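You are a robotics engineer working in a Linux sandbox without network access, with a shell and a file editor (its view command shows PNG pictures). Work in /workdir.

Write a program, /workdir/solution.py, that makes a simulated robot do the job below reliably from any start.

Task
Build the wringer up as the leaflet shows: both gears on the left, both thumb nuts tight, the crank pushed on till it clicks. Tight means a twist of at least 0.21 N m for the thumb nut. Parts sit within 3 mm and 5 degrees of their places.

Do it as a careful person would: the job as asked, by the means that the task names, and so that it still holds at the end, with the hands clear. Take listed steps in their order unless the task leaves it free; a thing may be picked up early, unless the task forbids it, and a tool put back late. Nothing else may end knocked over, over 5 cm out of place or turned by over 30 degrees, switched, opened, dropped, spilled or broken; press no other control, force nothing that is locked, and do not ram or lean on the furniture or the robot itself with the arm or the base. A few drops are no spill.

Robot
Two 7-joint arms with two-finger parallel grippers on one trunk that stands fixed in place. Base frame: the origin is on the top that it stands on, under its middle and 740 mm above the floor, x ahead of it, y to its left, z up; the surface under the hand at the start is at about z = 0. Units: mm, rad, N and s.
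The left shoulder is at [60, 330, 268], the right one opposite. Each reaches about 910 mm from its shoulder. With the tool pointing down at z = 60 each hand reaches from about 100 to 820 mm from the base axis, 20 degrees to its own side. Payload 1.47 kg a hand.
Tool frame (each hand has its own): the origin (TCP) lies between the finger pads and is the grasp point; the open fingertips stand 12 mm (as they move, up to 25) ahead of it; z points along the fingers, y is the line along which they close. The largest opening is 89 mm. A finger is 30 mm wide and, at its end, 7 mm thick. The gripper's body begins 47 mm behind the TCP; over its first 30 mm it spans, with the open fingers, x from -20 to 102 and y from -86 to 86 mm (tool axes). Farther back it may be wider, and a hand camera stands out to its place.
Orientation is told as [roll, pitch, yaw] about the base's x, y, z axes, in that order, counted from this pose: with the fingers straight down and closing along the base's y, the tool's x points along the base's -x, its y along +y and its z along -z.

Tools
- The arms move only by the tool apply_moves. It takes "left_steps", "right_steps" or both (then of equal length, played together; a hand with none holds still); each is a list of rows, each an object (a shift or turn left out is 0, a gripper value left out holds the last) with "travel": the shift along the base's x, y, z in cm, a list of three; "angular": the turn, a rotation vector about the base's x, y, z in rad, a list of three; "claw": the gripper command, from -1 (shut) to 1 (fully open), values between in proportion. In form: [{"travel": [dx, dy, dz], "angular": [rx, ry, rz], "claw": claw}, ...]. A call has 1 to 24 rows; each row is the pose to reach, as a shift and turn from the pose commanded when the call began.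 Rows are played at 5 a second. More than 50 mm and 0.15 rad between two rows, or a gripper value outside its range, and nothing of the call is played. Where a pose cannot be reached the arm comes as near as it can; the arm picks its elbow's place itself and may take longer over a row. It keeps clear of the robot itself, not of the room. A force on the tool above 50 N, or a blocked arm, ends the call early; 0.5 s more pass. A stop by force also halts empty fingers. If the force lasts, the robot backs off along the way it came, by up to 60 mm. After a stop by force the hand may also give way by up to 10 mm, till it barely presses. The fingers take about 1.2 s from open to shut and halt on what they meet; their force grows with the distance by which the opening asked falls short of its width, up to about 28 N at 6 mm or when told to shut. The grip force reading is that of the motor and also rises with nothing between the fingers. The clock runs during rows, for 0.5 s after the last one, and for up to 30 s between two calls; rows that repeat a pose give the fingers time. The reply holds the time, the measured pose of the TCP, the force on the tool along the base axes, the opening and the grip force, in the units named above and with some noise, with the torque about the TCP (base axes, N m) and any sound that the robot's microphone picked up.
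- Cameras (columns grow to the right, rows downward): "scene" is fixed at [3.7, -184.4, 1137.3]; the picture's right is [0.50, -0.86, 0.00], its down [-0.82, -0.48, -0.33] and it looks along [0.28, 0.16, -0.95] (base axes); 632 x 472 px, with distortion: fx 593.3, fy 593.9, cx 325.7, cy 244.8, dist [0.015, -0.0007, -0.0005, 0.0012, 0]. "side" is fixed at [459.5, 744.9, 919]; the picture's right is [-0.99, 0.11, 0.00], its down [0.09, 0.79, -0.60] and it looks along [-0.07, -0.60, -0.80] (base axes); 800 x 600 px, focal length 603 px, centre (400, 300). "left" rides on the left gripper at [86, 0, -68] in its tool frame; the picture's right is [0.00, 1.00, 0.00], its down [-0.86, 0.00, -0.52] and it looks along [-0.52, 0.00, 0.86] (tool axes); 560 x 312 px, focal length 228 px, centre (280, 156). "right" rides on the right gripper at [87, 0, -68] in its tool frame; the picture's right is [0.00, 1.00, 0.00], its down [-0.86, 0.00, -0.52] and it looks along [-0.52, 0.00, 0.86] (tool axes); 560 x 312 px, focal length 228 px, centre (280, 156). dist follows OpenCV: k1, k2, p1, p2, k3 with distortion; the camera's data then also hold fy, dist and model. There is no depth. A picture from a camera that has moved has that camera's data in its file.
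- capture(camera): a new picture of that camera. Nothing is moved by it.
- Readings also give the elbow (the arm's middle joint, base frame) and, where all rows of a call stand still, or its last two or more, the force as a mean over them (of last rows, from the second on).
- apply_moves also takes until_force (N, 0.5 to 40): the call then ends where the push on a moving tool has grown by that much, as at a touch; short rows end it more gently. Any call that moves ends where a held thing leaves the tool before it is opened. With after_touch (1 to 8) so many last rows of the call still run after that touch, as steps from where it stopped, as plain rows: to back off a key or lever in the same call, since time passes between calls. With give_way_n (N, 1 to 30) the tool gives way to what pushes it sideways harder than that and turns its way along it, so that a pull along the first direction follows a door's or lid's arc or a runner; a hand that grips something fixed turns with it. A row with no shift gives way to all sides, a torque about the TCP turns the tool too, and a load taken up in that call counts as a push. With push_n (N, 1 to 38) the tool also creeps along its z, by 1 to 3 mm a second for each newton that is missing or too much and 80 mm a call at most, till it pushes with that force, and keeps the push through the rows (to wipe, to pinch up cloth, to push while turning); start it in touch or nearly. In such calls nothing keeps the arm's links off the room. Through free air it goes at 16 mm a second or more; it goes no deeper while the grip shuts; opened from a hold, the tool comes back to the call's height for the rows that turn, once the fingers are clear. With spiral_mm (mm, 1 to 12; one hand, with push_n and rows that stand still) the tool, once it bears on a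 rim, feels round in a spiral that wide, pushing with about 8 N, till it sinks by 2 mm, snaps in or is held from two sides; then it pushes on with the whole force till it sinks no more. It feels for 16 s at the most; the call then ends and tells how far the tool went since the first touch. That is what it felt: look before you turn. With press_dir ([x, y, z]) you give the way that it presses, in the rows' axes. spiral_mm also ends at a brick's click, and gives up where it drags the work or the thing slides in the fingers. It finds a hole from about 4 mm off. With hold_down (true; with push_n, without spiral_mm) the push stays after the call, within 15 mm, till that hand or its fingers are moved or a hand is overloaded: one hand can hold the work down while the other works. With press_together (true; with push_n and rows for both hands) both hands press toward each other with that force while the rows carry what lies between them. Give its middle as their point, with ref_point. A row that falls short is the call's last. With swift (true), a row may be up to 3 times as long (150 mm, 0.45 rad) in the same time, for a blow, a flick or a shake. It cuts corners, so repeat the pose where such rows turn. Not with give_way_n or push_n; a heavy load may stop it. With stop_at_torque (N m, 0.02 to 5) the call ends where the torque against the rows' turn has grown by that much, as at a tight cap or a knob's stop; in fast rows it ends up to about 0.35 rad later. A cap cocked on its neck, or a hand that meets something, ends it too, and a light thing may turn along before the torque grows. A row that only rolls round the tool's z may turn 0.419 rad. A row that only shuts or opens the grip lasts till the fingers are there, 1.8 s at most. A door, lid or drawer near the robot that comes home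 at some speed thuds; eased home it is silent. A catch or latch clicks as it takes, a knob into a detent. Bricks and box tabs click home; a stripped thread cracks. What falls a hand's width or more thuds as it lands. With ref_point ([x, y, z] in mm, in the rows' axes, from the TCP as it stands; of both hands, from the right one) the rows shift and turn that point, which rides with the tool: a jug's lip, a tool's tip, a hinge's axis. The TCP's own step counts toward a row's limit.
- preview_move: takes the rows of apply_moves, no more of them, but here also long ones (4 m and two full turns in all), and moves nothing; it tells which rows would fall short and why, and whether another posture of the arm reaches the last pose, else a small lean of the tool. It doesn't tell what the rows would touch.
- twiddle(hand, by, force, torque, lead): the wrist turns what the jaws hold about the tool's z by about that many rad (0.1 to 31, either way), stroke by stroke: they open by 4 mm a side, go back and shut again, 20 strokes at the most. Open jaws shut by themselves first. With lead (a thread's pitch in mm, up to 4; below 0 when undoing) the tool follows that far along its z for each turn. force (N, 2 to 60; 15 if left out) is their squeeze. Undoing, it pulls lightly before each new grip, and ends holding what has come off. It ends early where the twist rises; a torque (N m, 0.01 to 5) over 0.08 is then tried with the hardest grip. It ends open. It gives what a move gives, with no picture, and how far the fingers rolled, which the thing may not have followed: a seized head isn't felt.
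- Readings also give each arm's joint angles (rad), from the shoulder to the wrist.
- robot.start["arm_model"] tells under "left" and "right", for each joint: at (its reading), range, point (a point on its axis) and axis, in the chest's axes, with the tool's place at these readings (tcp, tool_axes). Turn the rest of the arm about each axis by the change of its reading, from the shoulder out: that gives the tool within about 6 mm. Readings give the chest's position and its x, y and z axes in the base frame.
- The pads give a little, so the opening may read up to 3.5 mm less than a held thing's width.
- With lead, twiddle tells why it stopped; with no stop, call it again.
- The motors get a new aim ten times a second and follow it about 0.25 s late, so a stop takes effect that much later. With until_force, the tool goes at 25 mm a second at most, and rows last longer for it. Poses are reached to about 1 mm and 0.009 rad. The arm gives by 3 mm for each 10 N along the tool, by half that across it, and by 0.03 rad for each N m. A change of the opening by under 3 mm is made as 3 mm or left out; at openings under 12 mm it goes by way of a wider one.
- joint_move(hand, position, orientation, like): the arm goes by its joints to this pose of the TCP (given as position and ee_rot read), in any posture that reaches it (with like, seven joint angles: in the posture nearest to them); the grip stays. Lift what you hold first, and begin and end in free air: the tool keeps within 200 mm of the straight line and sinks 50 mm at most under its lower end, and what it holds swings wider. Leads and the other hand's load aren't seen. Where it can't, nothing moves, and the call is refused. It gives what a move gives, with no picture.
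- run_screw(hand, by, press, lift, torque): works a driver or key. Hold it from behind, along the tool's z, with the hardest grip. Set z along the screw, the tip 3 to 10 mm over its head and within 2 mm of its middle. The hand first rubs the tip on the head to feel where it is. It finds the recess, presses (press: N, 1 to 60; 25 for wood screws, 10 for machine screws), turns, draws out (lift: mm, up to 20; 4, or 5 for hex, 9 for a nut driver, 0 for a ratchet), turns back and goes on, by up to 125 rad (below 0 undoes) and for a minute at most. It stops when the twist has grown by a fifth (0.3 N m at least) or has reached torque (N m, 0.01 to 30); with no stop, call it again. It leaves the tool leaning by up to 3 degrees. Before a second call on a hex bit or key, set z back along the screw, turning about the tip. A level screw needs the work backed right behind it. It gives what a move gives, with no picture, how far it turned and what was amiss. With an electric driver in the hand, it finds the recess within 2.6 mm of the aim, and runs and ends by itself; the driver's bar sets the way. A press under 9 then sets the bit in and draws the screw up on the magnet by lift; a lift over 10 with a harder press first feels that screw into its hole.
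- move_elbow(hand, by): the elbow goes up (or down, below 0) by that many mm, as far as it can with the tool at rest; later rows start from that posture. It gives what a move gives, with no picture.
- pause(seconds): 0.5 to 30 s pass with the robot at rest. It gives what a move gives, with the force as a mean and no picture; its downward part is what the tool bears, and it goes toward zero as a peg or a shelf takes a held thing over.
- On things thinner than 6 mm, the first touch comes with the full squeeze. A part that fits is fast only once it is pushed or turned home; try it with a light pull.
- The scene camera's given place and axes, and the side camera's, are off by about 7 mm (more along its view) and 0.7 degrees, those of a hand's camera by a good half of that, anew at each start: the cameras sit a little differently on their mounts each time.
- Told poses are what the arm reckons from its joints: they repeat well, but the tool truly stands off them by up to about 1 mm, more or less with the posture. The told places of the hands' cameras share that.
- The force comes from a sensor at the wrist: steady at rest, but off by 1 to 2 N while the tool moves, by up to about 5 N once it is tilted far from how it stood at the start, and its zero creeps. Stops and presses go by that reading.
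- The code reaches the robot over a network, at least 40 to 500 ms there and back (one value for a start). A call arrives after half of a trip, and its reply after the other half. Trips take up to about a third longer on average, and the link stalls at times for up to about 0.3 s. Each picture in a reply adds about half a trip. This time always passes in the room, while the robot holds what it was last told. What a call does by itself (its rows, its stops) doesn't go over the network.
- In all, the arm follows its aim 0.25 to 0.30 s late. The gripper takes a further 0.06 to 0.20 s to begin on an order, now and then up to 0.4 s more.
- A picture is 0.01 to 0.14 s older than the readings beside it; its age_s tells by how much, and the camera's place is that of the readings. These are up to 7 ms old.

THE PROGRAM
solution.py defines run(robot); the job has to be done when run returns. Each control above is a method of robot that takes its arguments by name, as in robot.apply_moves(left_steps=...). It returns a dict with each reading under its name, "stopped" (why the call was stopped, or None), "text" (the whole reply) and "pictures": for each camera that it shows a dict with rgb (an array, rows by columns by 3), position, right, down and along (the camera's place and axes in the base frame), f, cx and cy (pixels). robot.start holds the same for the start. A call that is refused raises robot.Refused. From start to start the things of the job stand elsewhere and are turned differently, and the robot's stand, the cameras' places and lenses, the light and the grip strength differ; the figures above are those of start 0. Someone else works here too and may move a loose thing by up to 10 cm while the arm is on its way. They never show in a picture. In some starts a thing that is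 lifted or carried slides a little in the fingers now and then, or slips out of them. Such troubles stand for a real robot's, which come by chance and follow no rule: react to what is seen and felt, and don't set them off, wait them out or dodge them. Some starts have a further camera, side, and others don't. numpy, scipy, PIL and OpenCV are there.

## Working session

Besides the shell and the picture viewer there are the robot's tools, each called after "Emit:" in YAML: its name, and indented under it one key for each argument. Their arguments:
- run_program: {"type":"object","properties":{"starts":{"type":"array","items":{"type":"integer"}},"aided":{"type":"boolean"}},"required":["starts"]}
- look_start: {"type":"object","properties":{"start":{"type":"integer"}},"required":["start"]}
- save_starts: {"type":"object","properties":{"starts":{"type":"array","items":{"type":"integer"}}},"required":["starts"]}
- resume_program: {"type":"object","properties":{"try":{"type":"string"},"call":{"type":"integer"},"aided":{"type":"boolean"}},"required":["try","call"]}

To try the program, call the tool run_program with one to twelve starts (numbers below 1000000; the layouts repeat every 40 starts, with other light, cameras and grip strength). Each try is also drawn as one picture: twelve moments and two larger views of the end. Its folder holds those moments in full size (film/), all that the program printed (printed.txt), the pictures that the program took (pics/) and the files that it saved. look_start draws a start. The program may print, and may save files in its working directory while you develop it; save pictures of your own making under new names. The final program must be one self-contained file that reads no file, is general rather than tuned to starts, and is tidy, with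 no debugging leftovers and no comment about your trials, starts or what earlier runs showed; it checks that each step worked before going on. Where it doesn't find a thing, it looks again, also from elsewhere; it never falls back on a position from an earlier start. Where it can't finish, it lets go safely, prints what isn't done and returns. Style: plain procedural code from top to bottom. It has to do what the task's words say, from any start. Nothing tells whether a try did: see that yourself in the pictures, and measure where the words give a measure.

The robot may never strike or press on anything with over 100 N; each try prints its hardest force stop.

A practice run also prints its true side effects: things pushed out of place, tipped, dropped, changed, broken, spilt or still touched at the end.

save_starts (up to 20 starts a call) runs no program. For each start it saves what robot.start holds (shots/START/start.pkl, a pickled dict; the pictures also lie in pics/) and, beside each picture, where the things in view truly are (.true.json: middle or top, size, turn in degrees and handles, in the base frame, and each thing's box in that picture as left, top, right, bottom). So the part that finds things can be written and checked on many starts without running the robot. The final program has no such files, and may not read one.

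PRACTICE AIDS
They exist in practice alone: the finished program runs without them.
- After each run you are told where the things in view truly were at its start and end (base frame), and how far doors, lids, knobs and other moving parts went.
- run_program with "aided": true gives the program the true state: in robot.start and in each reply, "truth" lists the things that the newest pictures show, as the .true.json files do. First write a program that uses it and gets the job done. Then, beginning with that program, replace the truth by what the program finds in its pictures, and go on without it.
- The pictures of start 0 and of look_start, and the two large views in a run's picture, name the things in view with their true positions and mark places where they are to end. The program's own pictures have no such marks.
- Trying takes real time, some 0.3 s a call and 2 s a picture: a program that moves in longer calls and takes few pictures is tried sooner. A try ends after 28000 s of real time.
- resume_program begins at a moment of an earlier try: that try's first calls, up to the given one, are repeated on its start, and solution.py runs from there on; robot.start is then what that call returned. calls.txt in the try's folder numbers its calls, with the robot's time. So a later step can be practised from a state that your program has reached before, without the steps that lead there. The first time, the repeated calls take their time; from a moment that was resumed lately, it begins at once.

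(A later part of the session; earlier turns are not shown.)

View /workdir/v/a.png

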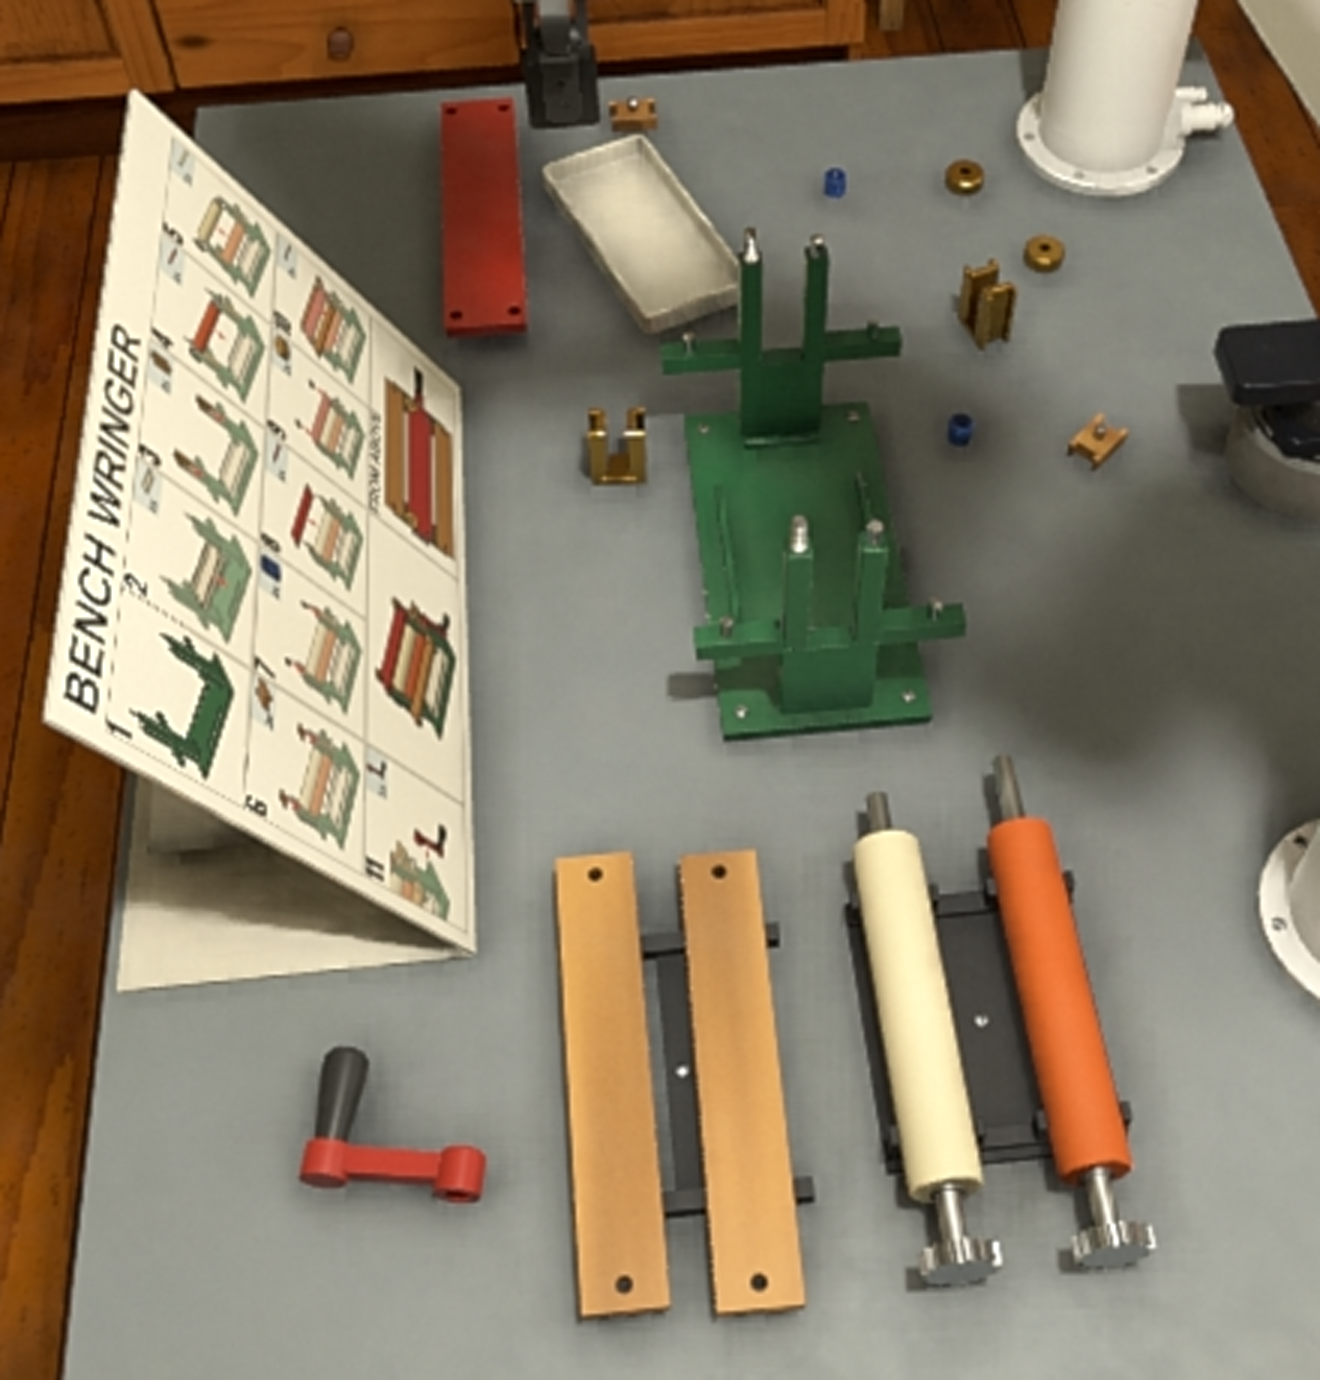

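View /workdir/v/m0.png

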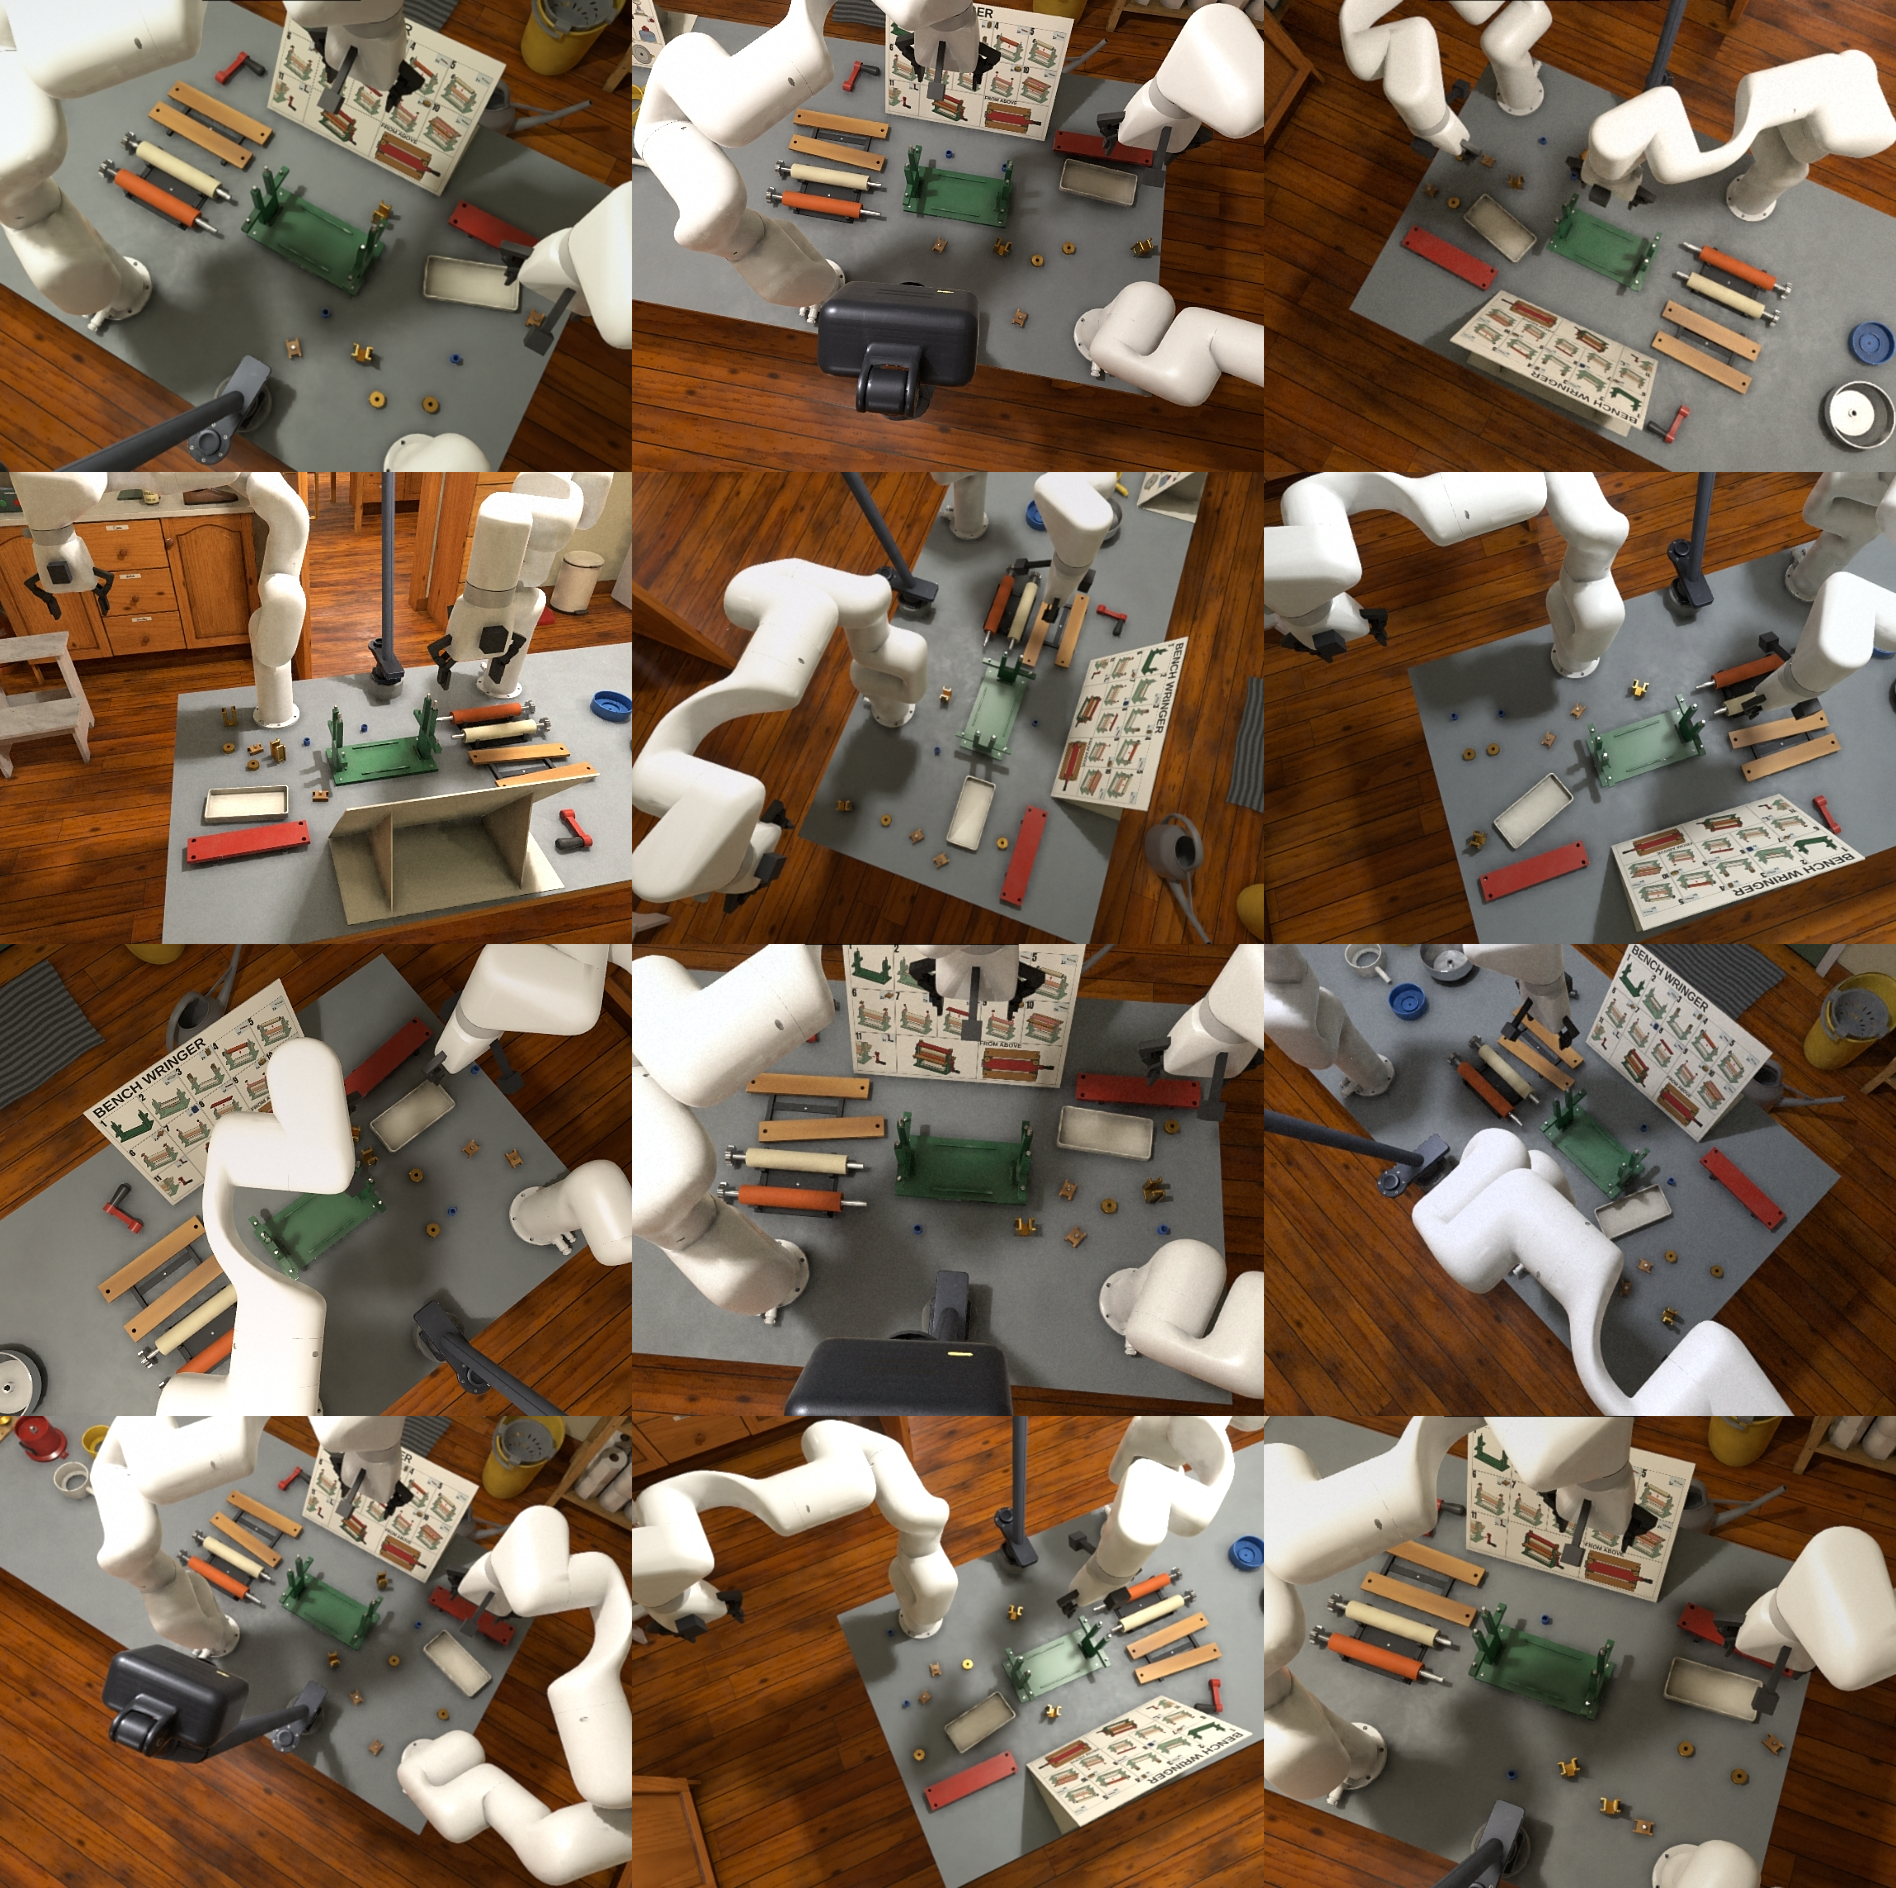

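```bash
cd /workdir; cat > stats.py <<'E'
import json,glob,pickle,numpy as np,collections
allt=collections.defaultdict(list)
for s in range(40):
    st=pickle.load(open(f'shots/{s}/start.pkl','rb'))
    th={}
    for f in glob.glob(f'shots/{s}/pics/*.true.json'):
        for t in json.load(open(f))['things']:
            th[(t['name'],tuple(t['centre']))]=t
    print(s,list(st['pictures']),st['left_position'],st['left_ee_rot'],st['right_position'],st['right_ee_rot'],len(th), [ (round(st['pictures'][c]['f'],1), st['pictures'][c]['rgb'].shape[:2]) for c in ('left','right')], st['chest position'])
    for t in th.values(): allt[t['name']].append(t['centre']+[t['yaw'],t['tilt']]+t['size'])
np.set_printoptions(suppress=True,linewidth=200)
for n,v in allt.items():
    v=np.array(v); print(n,len(v),v.min(0),v.max(0))
print(np.array(allt['crank handle'])[:,:5])
print(np.array(allt['drip pan'])[:,3])
E
python3 stats.py
```

```text
0 ['scene', 'right', 'left', 'side'] [460.9, 33.1, 395.0] [0.0, 0.0, 0.0] [330.0, -324.8, 352.5] [0.0, 0.0, 0.0] 16 [(227.7, (312, 560)), (227.7, (312, 560))] [0.0, 0.1, 268.0]
1 ['scene', 'right', 'left', 'side'] [383.5, 76.5, 412.1] [0.002, 0.0, 0.0] [294.5, -258.6, 418.6] [0.0, 0.0, 0.0] 16 [(227.7, (312, 560)), (227.7, (312, 560))] [0.1, -0.0, 268.0]
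2 ['scene', 'right', 'left', 'side'] [317.8, 41.8, 414.1] [-0.005, -0.003, 0.0] [365.2, -284.0, 378.1] [0.003, -0.002, 0.002] 15 [(227.7, (312, 560)), (227.7, (312, 560))] [-0.1, 0.2, 267.9]
3 ['scene', 'right', 'left', 'side'] [463.1, -12.0, 350.3] [-0.002, 0.0, 0.0] [69.0, -729.9, 360.3] [0.0, 0.0, 0.0] 16 [(227.7, (312, 560)), (227.7, (312, 560))] [0.2, 0.1, 268.1]
4 ['scene', 'right', 'left', 'side'] [389.7, -37.5, 301.3] [-0.002, 0.002, 0.0] [68.4, -730.2, 422.7] [0.002, 0.0, 0.0] 16 [(227.7, (312, 560)), (227.7, (312, 560))] [-0.2, 0.0, 268.1]
5 ['scene', 'right', 'left', 'side'] [389.8, -37.6, 300.9] [0.002, 0.0, 0.0] [67.6, -730.4, 391.9] [0.002, 0.0, 0.0] 16 [(227.7, (312, 560)), (227.7, (312, 560))] [0.0, -0.1, 268.1]
6 ['scene', 'right', 'left', 'side'] [391.1, 23.0, 404.9] [0.0, 0.0, 0.002] [378.4, -266.2, 331.4] [0.0, 0.0, 0.0] 16 [(227.7, (312, 560)), (227.7, (312, 560))] [-0.1, 0.1, 267.8]
7 ['scene', 'right', 'left', 'side'] [391.6, -5.8, 404.8] [0.0, 0.0, 0.0] [341.5, -312.4, 341.5] [0.002, 0.0, 0.002] 16 [(227.7, (312, 560)), (227.7, (312, 560))] [-0.2, -0.1, 267.9]
8 ['scene', 'right', 'left', 'side'] [386.9, -63.0, 300.8] [0.0, 0.0, 0.002] [68.6, -730.7, 422.7] [0.0, -0.002, -0.001] 16 [(227.7, (312, 560)), (227.7, (312, 560))] [-0.1, -0.1, 267.6]
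9 ['scene', 'right', 'left', 'side'] [383.5, 78.6, 420.2] [0.0, 0.0, 0.0] [329.9, -209.5, 364.0] [0.0, 0.0, 0.003] 16 [(227.7, (312, 560)), (227.7, (312, 560))] [-0.1, -0.0, 267.9]
10 ['scene', 'right', 'left', 'side'] [318.0, -42.9, 408.4] [-0.002, 0.0, 0.0] [68.3, -730.6, 419.6] [0.0, 0.0, 0.0] 15 [(227.7, (312, 560)), (227.7, (312, 560))] [0.0, -0.0, 268.0]
11 ['scene', 'right', 'left', 'side'] [462.6, -6.7, 372.4] [0.0, -0.002, 0.002] [360.3, -289.7, 364.4] [0.0, 0.0, 0.002] 16 [(227.7, (312, 560)), (227.7, (312, 560))] [0.2, 0.0, 267.9]
12 ['scene', 'right', 'left', 'side'] [390.8, 28.1, 427.0] [0.002, 0.002, 0.002] [455.8, -431.7, 326.0] [0.0, -0.002, 0.0] 16 [(227.7, (312, 560)), (227.7, (312, 560))] [0.1, 0.0, 268.0]
13 ['scene', 'right', 'left', 'side'] [505.2, 89.0, 385.1] [0.0, -0.003, 0.0] [411.3, -267.5, 404.7] [0.0, 0.0, 0.0] 16 [(227.7, (312, 560)), (227.7, (312, 560))] [0.0, -0.0, 268.0]
14 ['scene', 'right', 'left', 'side'] [462.2, -23.2, 347.8] [0.0, 0.0, 0.002] [352.2, -299.8, 326.8] [0.003, -0.002, 0.005] 16 [(227.7, (312, 560)), (227.7, (312, 560))] [-0.0, 0.0, 268.0]
15 ['scene', 'right', 'left', 'side'] [375.7, 108.4, 368.2] [0.0, 0.0, 0.0] [415.0, -266.0, 327.4] [0.002, 0.002, -0.004] 16 [(227.7, (312, 560)), (227.7, (312, 560))] [0.1, -0.0, 268.0]
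16 ['scene', 'right', 'left', 'side'] [390.5, 30.7, 301.6] [0.0, 0.0, 0.0] [407.2, -388.1, 333.6] [0.0, 0.0, 0.0] 16 [(227.7, (312, 560)), (227.7, (312, 560))] [0.0, 0.0, 268.1]
17 ['scene', 'right', 'left', 'side'] [389.1, 39.8, 334.6] [0.0, 0.002, 0.0] [312.6, -236.0, 381.2] [0.0, 0.002, 0.0] 16 [(227.7, (312, 560)), (227.7, (312, 560))] [0.1, 0.1, 267.9]
18 ['scene', 'right', 'left', 'side'] [318.9, 29.4, 390.5] [0.0, 0.0, 0.0] [316.2, -230.8, 376.0] [0.0, 0.0, 0.002] 16 [(227.7, (312, 560)), (227.7, (312, 560))] [-0.0, -0.1, 268.1]
19 ['scene', 'right', 'left', 'side'] [390.9, 21.3, 414.4] [0.0, 0.0, 0.0] [334.3, -319.8, 405.3] [0.002, -0.002, 0.003] 16 [(227.7, (312, 560)), (227.7, (312, 560))] [0.0, -0.0, 268.0]
20 ['scene', 'right', 'left', 'side'] [317.3, 44.6, 393.5] [0.0, 0.0, 0.0] [328.0, -213.5, 429.5] [0.003, 0.0, -0.002] 16 [(227.7, (312, 560)), (227.7, (312, 560))] [-0.1, 0.2, 267.9]
21 ['scene', 'right', 'left', 'side'] [390.8, -25.9, 402.7] [0.0, 0.0, 0.0] [186.2, -710.1, 362.3] [0.0, 0.0, 0.0] 16 [(227.7, (312, 560)), (227.7, (312, 560))] [0.1, 0.1, 268.2]
22 ['scene', 'right', 'left', 'side'] [462.8, 15.7, 355.2] [0.0, 0.0, 0.002] [301.5, -249.8, 418.8] [-0.002, 0.0, 0.002] 16 [(227.7, (312, 560)), (227.7, (312, 560))] [-0.0, -0.0, 268.2]
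23 ['scene', 'right', 'left', 'side'] [390.7, -24.5, 381.4] [0.0, 0.0, 0.001] [68.9, -730.0, 349.8] [0.0, 0.0, 0.002] 16 [(227.7, (312, 560)), (227.7, (312, 560))] [0.0, -0.1, 268.0]
24 ['scene', 'right', 'left', 'side'] [461.7, 31.9, 342.2] [0.0, 0.0, -0.002] [401.9, -403.6, 392.8] [0.0, -0.002, -0.002] 16 [(227.7, (312, 560)), (227.7, (312, 560))] [-0.1, -0.0, 268.0]
25 ['scene', 'right', 'left', 'side'] [391.7, -11.1, 397.2] [0.002, 0.0, 0.002] [68.1, -730.4, 345.2] [0.0, 0.0, 0.0] 16 [(227.7, (312, 560)), (227.7, (312, 560))] [-0.0, -0.0, 268.1]
26 ['scene', 'right', 'left', 'side'] [384.4, 73.6, 328.0] [0.0, 0.0, 0.0] [354.0, -297.5, 403.9] [0.0, 0.0, 0.002] 16 [(227.7, (312, 560)), (227.7, (312, 560))] [0.1, -0.0, 268.0]
27 ['scene', 'right', 'left', 'side'] [381.2, 88.6, 344.8] [0.0, 0.0, 0.002] [373.1, -273.6, 330.7] [0.0, 0.0, 0.0] 16 [(227.7, (312, 560)), (227.7, (312, 560))] [0.2, 0.2, 268.0]
28 ['scene', 'right', 'left', 'side'] [317.7, -44.3, 401.6] [0.0, 0.002, 0.004] [68.1, -730.7, 390.5] [-0.002, 0.0, -0.002] 15 [(227.7, (312, 560)), (227.7, (312, 560))] [0.0, 0.1, 268.0]
29 ['scene', 'right', 'left', 'side'] [462.2, 27.8, 357.1] [0.0, 0.0, 0.002] [355.1, -296.8, 407.5] [-0.003, 0.0, 0.002] 16 [(227.7, (312, 560)), (227.7, (312, 560))] [0.1, -0.0, 267.9]
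30 ['scene', 'right', 'left', 'side'] [526.4, 87.4, 359.4] [0.001, 0.001, 0.002] [388.2, -251.9, 345.5] [0.0, -0.002, 0.001] 16 [(227.7, (312, 560)), (227.7, (312, 560))] [0.0, -0.0, 268.0]
31 ['scene', 'right', 'left', 'side'] [456.0, 79.7, 400.3] [0.0, 0.0, 0.0] [354.4, -297.0, 387.9] [0.003, -0.002, 0.002] 16 [(227.7, (312, 560)), (227.7, (312, 560))] [0.1, -0.1, 268.1]
32 ['scene', 'right', 'left', 'side'] [391.6, -8.5, 404.2] [0.0, 0.0, 0.0] [68.1, -730.4, 425.5] [0.0, 0.0, 0.0] 16 [(227.7, (312, 560)), (227.7, (312, 560))] [0.0, -0.0, 267.8]
33 ['scene', 'right', 'left', 'side'] [314.0, -62.5, 413.4] [-0.002, 0.0, 0.0] [403.6, -497.9, 338.4] [0.0, 0.0, 0.0] 15 [(227.7, (312, 560)), (227.7, (312, 560))] [0.2, 0.1, 268.0]
34 ['scene', 'right', 'left', 'side'] [387.5, 57.3, 301.6] [0.0, 0.0, 0.0] [320.4, -225.3, 364.4] [0.0, 0.002, 0.002] 16 [(227.7, (312, 560)), (227.7, (312, 560))] [-0.1, -0.0, 268.2]
35 ['scene', 'right', 'left', 'side'] [526.5, 87.5, 365.8] [0.0, 0.0, 0.0] [371.4, -276.0, 323.8] [-0.002, 0.0, 0.0] 16 [(227.7, (312, 560)), (227.7, (312, 560))] [-0.0, -0.0, 268.1]
36 ['scene', 'right', 'left', 'side'] [376.1, 108.4, 430.4] [0.0, 0.0, 0.0] [336.4, -200.2, 420.4] [0.0, 0.0, 0.0] 16 [(227.7, (312, 560)), (227.7, (312, 560))] [-0.0, 0.0, 267.9]
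37 ['scene', 'right', 'left', 'side'] [382.5, 83.7, 351.4] [0.0, 0.0, 0.0] [326.7, -215.6, 364.3] [0.0, 0.002, 0.0] 16 [(227.7, (312, 560)), (227.7, (312, 560))] [0.1, 0.1, 268.0]
38 ['scene', 'right', 'left', 'side'] [462.2, -25.0, 330.4] [0.0, 0.0, 0.002] [68.4, -730.9, 382.1] [0.0, 0.002, 0.0] 16 [(227.7, (312, 560)), (227.7, (312, 560))] [-0.0, 0.0, 268.0]
39 ['scene', 'right', 'left', 'side'] [380.0, 94.2, 428.7] [0.0, 0.0, 0.002] [382.0, -260.1, 342.3] [0.002, 0.0, 0.002] 16 [(227.7, (312, 560)), (227.7, (312, 560))] [-0.2, 0.1, 267.9]
drip pan 40 [ 200. -630.   10. -178.    0.  180.   84.   20.] [457. -44.  10. 175.   0. 180.  84.  20.]
bearing fork 80 [  35. -693.   25. -178.    0.   23.   36.   50.] [499. 194.  25. 180.   0.  23.  36.  50.]
driven roller 40 [ 199.  -39.   30. -180.   90.   36.   36.  277.] [ 249.  411.   30. -180.   90.   36.   36.  277.]
top roller 40 [ 273.  -31.   30. -180.   90.   36.   36.  260.] [ 323.  419.   30. -180.   90.   36.   36.  260.]
pressure block 80 [  28. -777.   11. -180.    0.   23.   36.   22.] [499. 103.  11. 176.   0.  23.  36.  22.]
pressure spring 80 [  67. -692.    9. -167.    0.   17.   17.   18.] [670. 156.   9. 178.   0.  17.  17.  18.]
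top bar 40 [ 478. -685.   17.  -97.    0.  244.   56.   10.] [ 536. -229.   17.  -84.    0.  244.   56.   10.]
feed board 80 [330. -32.  14. -98.   0. 244.  42.   8.] [504. 463.  16. -82.  30. 244.  42.   8.]
thumb nut 80 [  78. -797.    7. -179.    0.   28.   27.   13.] [ 471. -125.    7.  179.    0.   28.   27.   13.]
crank handle 40 [540.  19.  12. -36.  90.  92.  24.  70.] [669. 462.  12.  35.  90.  92.  24.  70.]
leaflet 36 [ 571. -322.  133.  -94.    0.  420.  193.  265.] [654. 157. 133. -87.   0. 420. 193. 265.]
[[589. 391.  12. -10.  90.]
 [625. 365.  12.  -9.  90.]
 [646. 362.  12.  -4.  90.]
 [575. 216.  12.  -3.  90.]
 [575. 136.  12.  -5.  90.]
 [636.  74.  12.   4.  90.]
 [601. 356.  12.  20.  90.]
 [592. 323.  12.  14.  90.]
 [588. 127.  12.  35.  90.]
 [585. 405.  12. -10.  90.]
 [589. 292.  12. -25.  90.]
 [582. 379.  12.   4.  90.]
 [570. 434.  12. -12.  90.]
 [618. 401.  12.  26.  90.]
 [620. 383.  12.  13.  90.]
 [605. 419.  12.   2.  90.]
 [639. 383.  12. -29.  90.]
 [635. 366.  12. -15.  90.]
 [646. 374.  12.  -1.  90.]
 [606. 362.  12.  23.  90.]
 [595. 414.  12. -36.  90.]
 [604. 274.  12.   4.  90.]
 [572. 369.  12.  15.  90.]
 [669.  55.  12.   1.  90.]
 [636. 377.  12.  13.  90.]
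 [617.  75.  12. -16.  90.]
 [606. 373.  12. -36.  90.]
 [559. 462.  12. -18.  90.]
 [587. 118.  12. -26.  90.]
 [634. 379.  12.  19.  90.]
 [540. 439.  12.  17.  90.]
 [579. 400.  12.   6.  90.]
 [577.  74.  12. -31.  90.]
 [618. 270.  12. -22.  90.]
 [600. 405.  12. -17.  90.]
 [587. 411.  12.  16.  90.]
 [648. 434.  12. -25.  90.]
 [649. 367.  12. -13.  90.]
 [584.  19.  12.  -9.  90.]
 [626. 358.  12.  23.  90.]]
[ -69.  -95. -105.  -97.  -89.  -68.  -90.  -95.  -22. -107.  -80.  -87.  -76.  -91.  -89.  -98.  -87.  -87. -107.  -78.  -91.  -79.   83. -102.  -87.  -91.   87. -178.  -81.  -89.   92.   77.   92.
  175.   93.  -93.   97.  -87.  -95.   93.]
```

```bash
cd /workdir; cat > maps.py <<'E'
import json,glob,pickle,numpy as np,cv2
def proj(c,P):
    d=P-np.array(c['position']); x=d@np.array(c['right']); y=d@np.array(c['down']); z=d@np.array(c['along'])
    x=x/z;y=y/z
    if 'dist' in c:
        k1,k2,p1,p2,k3=c['dist']; r2=x*x+y*y; k=1+k1*r2+k2*r2**2+k3*r2**3
        x,y=x*k+2*p1*x*y+p2*(r2+2*x*x), y*k+p1*(r2+2*y*y)+2*p2*x*y
    return np.stack([c['f']*x+c['cx'],c.get('fy',c['f'])*y+c['cy']],-1)
def truth(s):
    th={}
    for f in glob.glob(f'shots/{s}/pics/*.true.json'):
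        for t in json.load(open(f))['things']:
            th[(t['name'],tuple(t['centre']))]=t
    return list(th.values())
if __name__=='__main__':
    out=[]
    for s in range(40):
        st=pickle.load(open(f'shots/{s}/start.pkl','rb'))
        c=st['pictures']['side']
        r=3
        X,Y=np.meshgrid(np.arange(800,-100,-r),np.arange(600,-900,-r),indexing='ij')
        uv=proj(c,np.stack([X,Y,0*X+5],-1).astype(float)).astype(np.float32)
        im=cv2.remap(c['rgb'][...,::-1].copy(),uv[...,0],uv[...,1],cv2.INTER_LINEAR)
        px=lambda x,y:(int((600-y)/r),int((800-x)/r))
        for t in truth(s):
            a=np.radians(t['yaw']); sx,sy=t['size'][:2]
            if 'roller' in t['name']: sx,sy=36,t['size'][2]
            if 'crank' in t['name']: sx,sy=92,70
            R=np.array([[np.cos(a),-np.sin(a)],[np.sin(a),np.cos(a)]])
            pts=[px(*(R@[i*sx/2,j*sy/2]+t['centre'][:2])) for i,j in((1,1),(1,-1),(-1,-1),(-1,1))]
            cv2.polylines(im,[np.array(pts)],True,(255,0,255),1)
        for y in (330,-330): cv2.circle(im,px(60,y),21,(0,255,255),1)
        cv2.putText(im,str(s),(5,25),0,0.9,(255,255,255),2)
        out.append(im)
    for k in (0,20):
        cv2.imwrite(f'v/map{k}.png',np.vstack([np.hstack(out[k+r*4:k+r*4+4]) for r in range(5)]))
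E
python3 maps.py
```

```text
(no output)
```

View /workdir/v/map0.png

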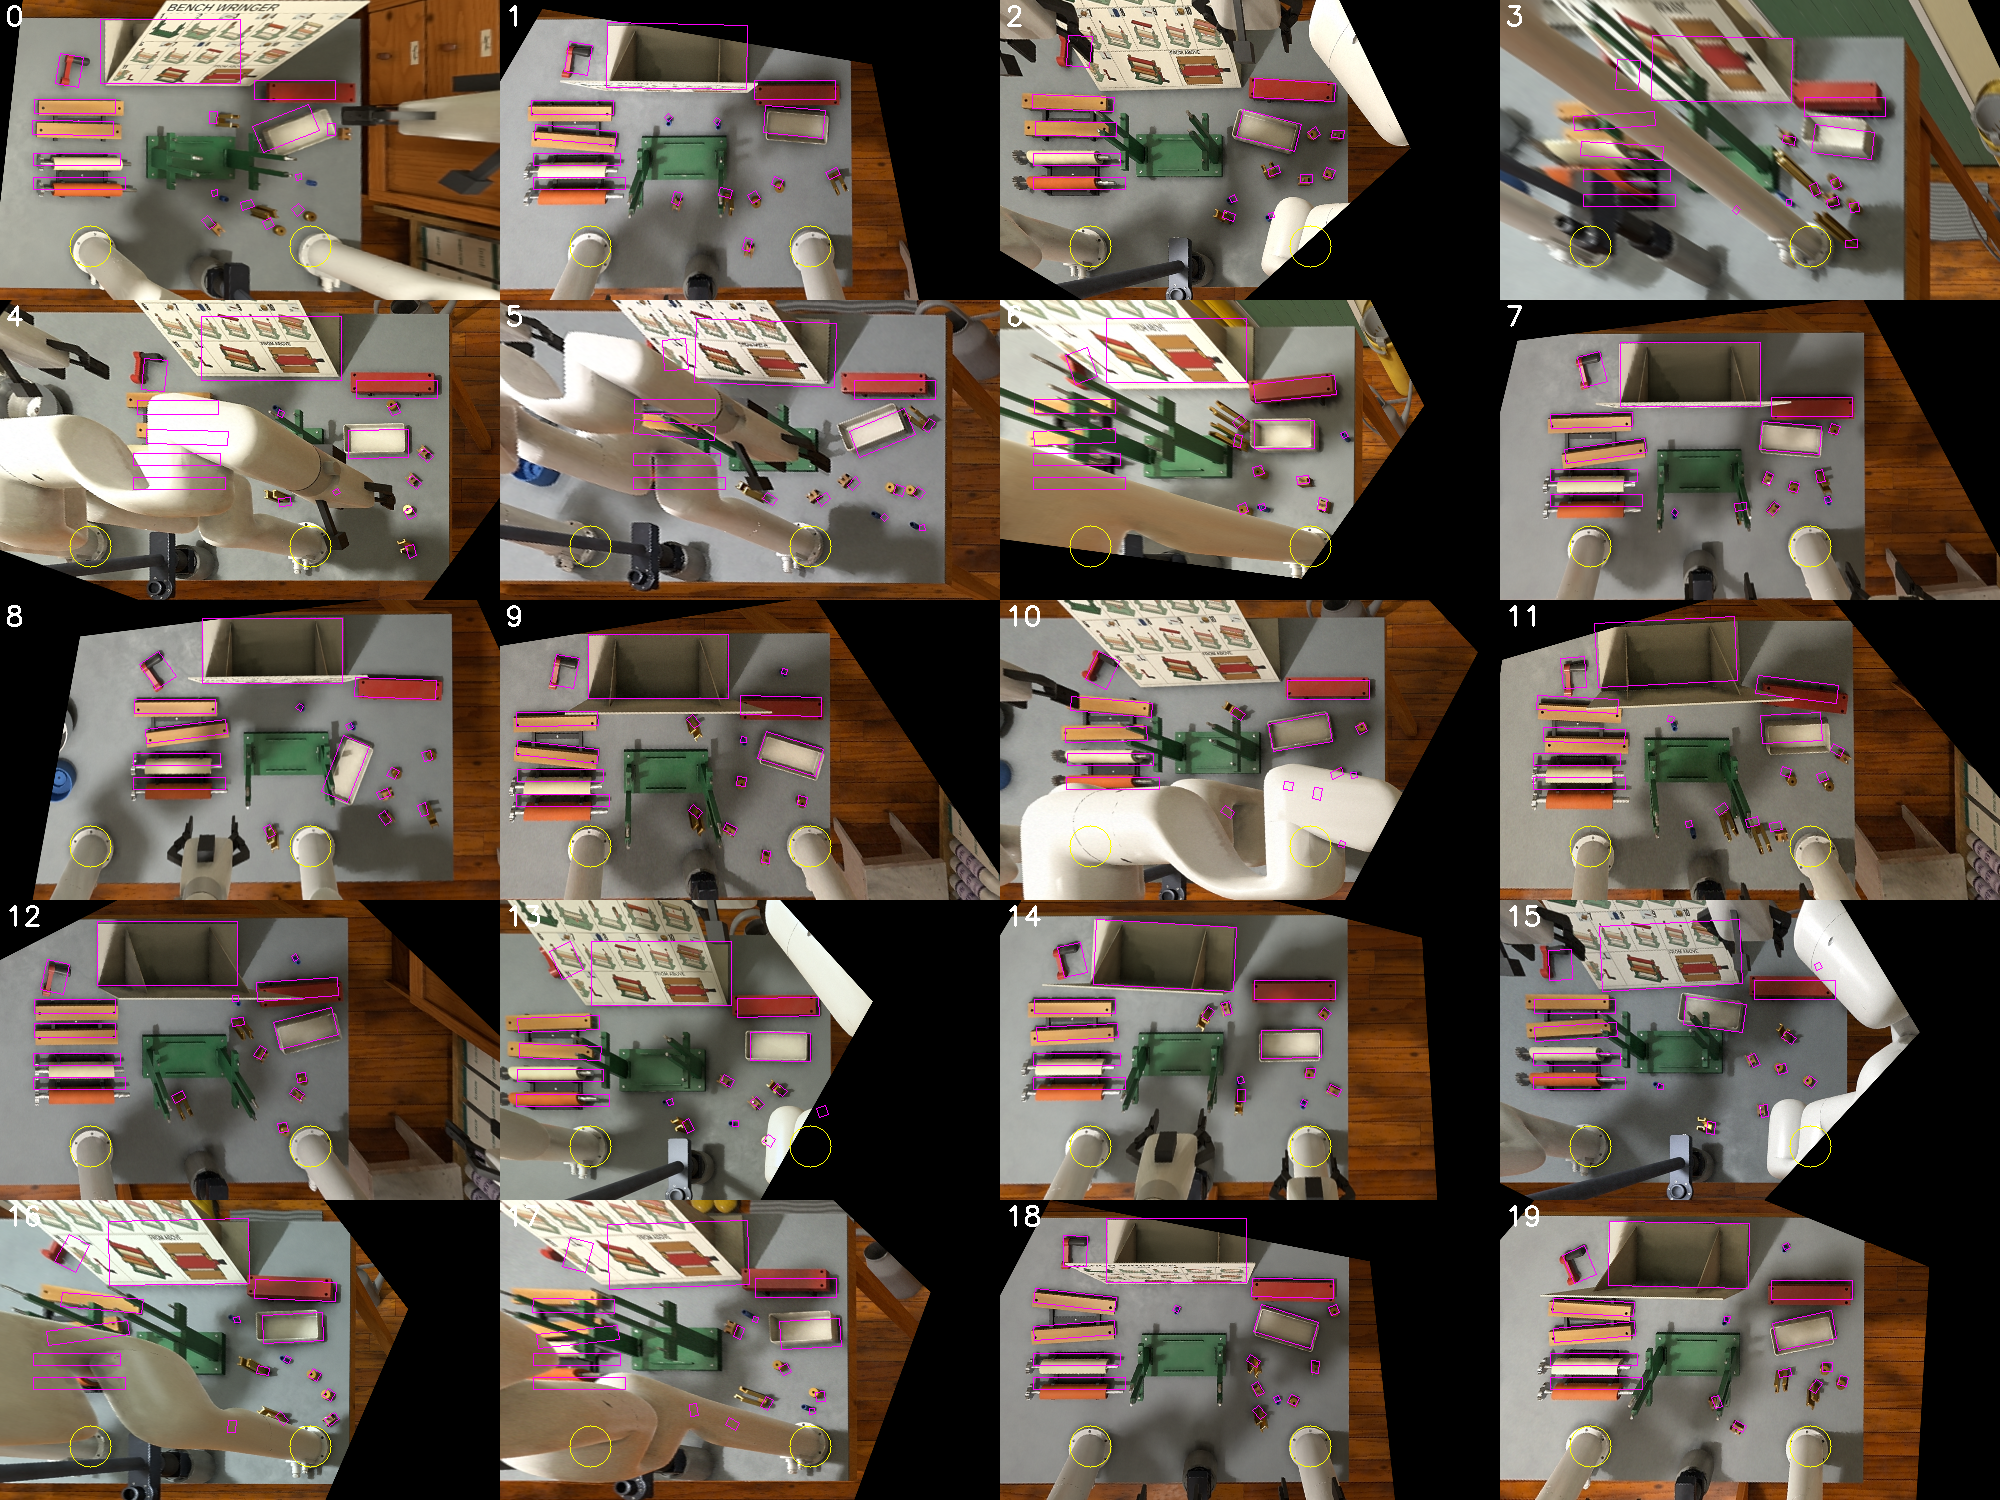

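View /workdir/v/map20.png

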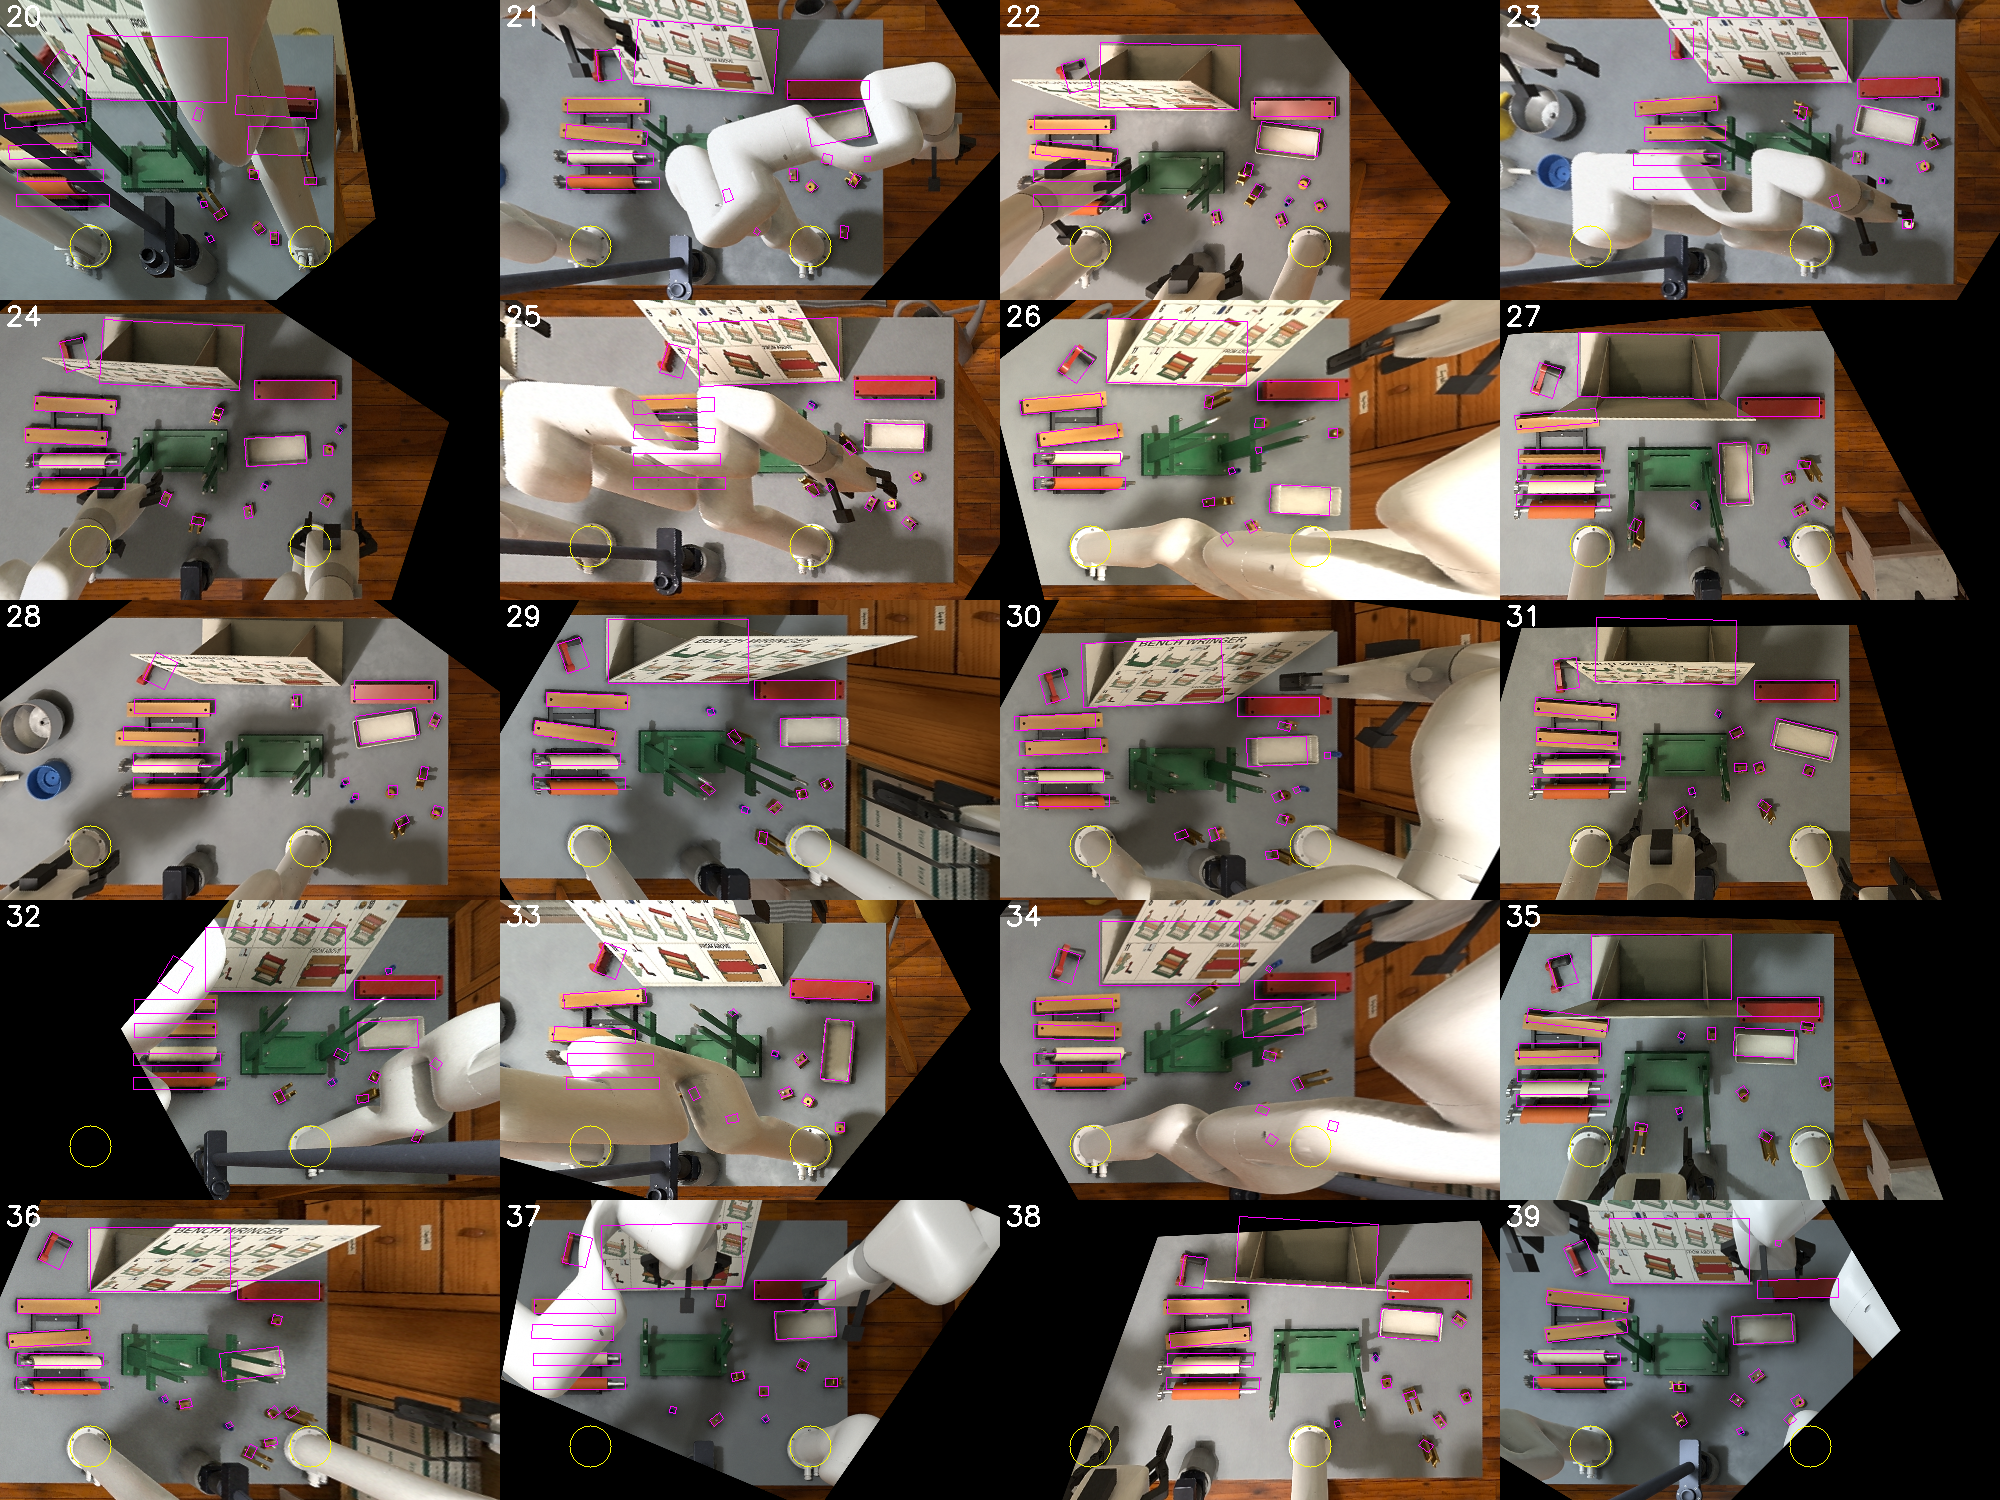

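```bash
cd /workdir; cat > xlib.py <<'E'
import numpy as np, pickle, cv2
from scipy.spatial.transform import Rotation as Rot
R0=np.diag([-1.,1,-1])
def rpy(r): return Rot.from_euler('xyz',r).as_matrix()@R0
class S: pass
def init(robot):
    S.robot=robot; S.last=robot.start; S.n=0
    S.cmd={h:(np.array(robot.start[h+'_position']),rpy(robot.start[h+'_ee_rot'])) for h in('left','right')}
def pose(h): return np.array(S.last[h+'_position']),rpy(S.last[h+'_ee_rot'])
def goto(h,p,R,claw=None,hold=1,step=45,**kw):
    p=np.array(p,float)
    while True:
        p0,Ra=S.cmd[h]
        rv=Rot.from_matrix(R@Ra.T).as_rotvec()
        n=max(1,int(np.ceil(max(np.linalg.norm(p-p0)/step,np.linalg.norm(rv)/0.14))))
        m=min(n,22)
        rows=[dict(travel=((p-p0)*i/n/10).tolist(),angular=(rv*i/n).tolist()) for i in range(1,m+1)]
        rows+= [dict(rows[-1]) for _ in range(hold)] if m==n else []
        if claw is not None:
            for r in rows: r['claw']=claw
        S.last=S.robot.apply_moves(**{h+'_steps':rows},**kw)
        S.cmd[h]=(p0+(p-p0)*m/n,Rot.from_rotvec(rv*m/n).as_matrix()@Ra)
        if S.last['stopped']:
            print('STOP',S.last['stopped']); S.cmd[h]=pose(h); return S.last
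        if m==n: break
    q,Q=pose(h)
    if np.linalg.norm(q-p)>2: print('short',p,q); print(S.last['text'])
    return S.last
CAMP=np.array([86.5,0,-68]); CA=np.array([-0.5167,0,0.8562]); CD=np.array([-0.8562,0,-0.5167])
def campose(target,dist,az,el):
    # camera looks at target from dist, heading az (deg, 0=+x), el deg below horizontal
    a,e=np.radians([az,el])
    along=np.array([np.cos(a)*np.cos(e),np.sin(a)*np.cos(e),-np.sin(e)])
    right=np.array([-np.sin(a),np.cos(a),0]); down=np.cross(along,right)
    R=np.stack([right,down,along],1)@np.stack([[0,1,0],CD,CA],0)
    U,_,V=np.linalg.svd(R); R=U@V
    return np.array(target)-dist*along-R@CAMP,R
def snap(h,name):
    r=S.robot.capture(camera=h); c=r['pictures'][h]
    pickle.dump((c,{k:v for k,v in r.items() if k!='pictures'}),open(f'{name}.pkl','wb'))
    return c
E
cat > x1.py <<'E'
def run(robot):
    init(robot)
    r=goto('left',[400,60,400],R0)
    print(r['text']); print(list(r), list(r['pictures']))
    i=0
    for y in (200,88,-20):
      for x,z in ((640,190),(590,85)):
        p,R=campose([x,y,z],175,0,38)
        print(p); goto('left',p,R); snap('left',f'leaf{i}'); i+=1
    goto('left',[350,60,330],R0)
    r=robot.capture(camera='scene'); print(r['text'])
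E
cat xlib.py x1.py > solution.py
```

```text
(no output)
```

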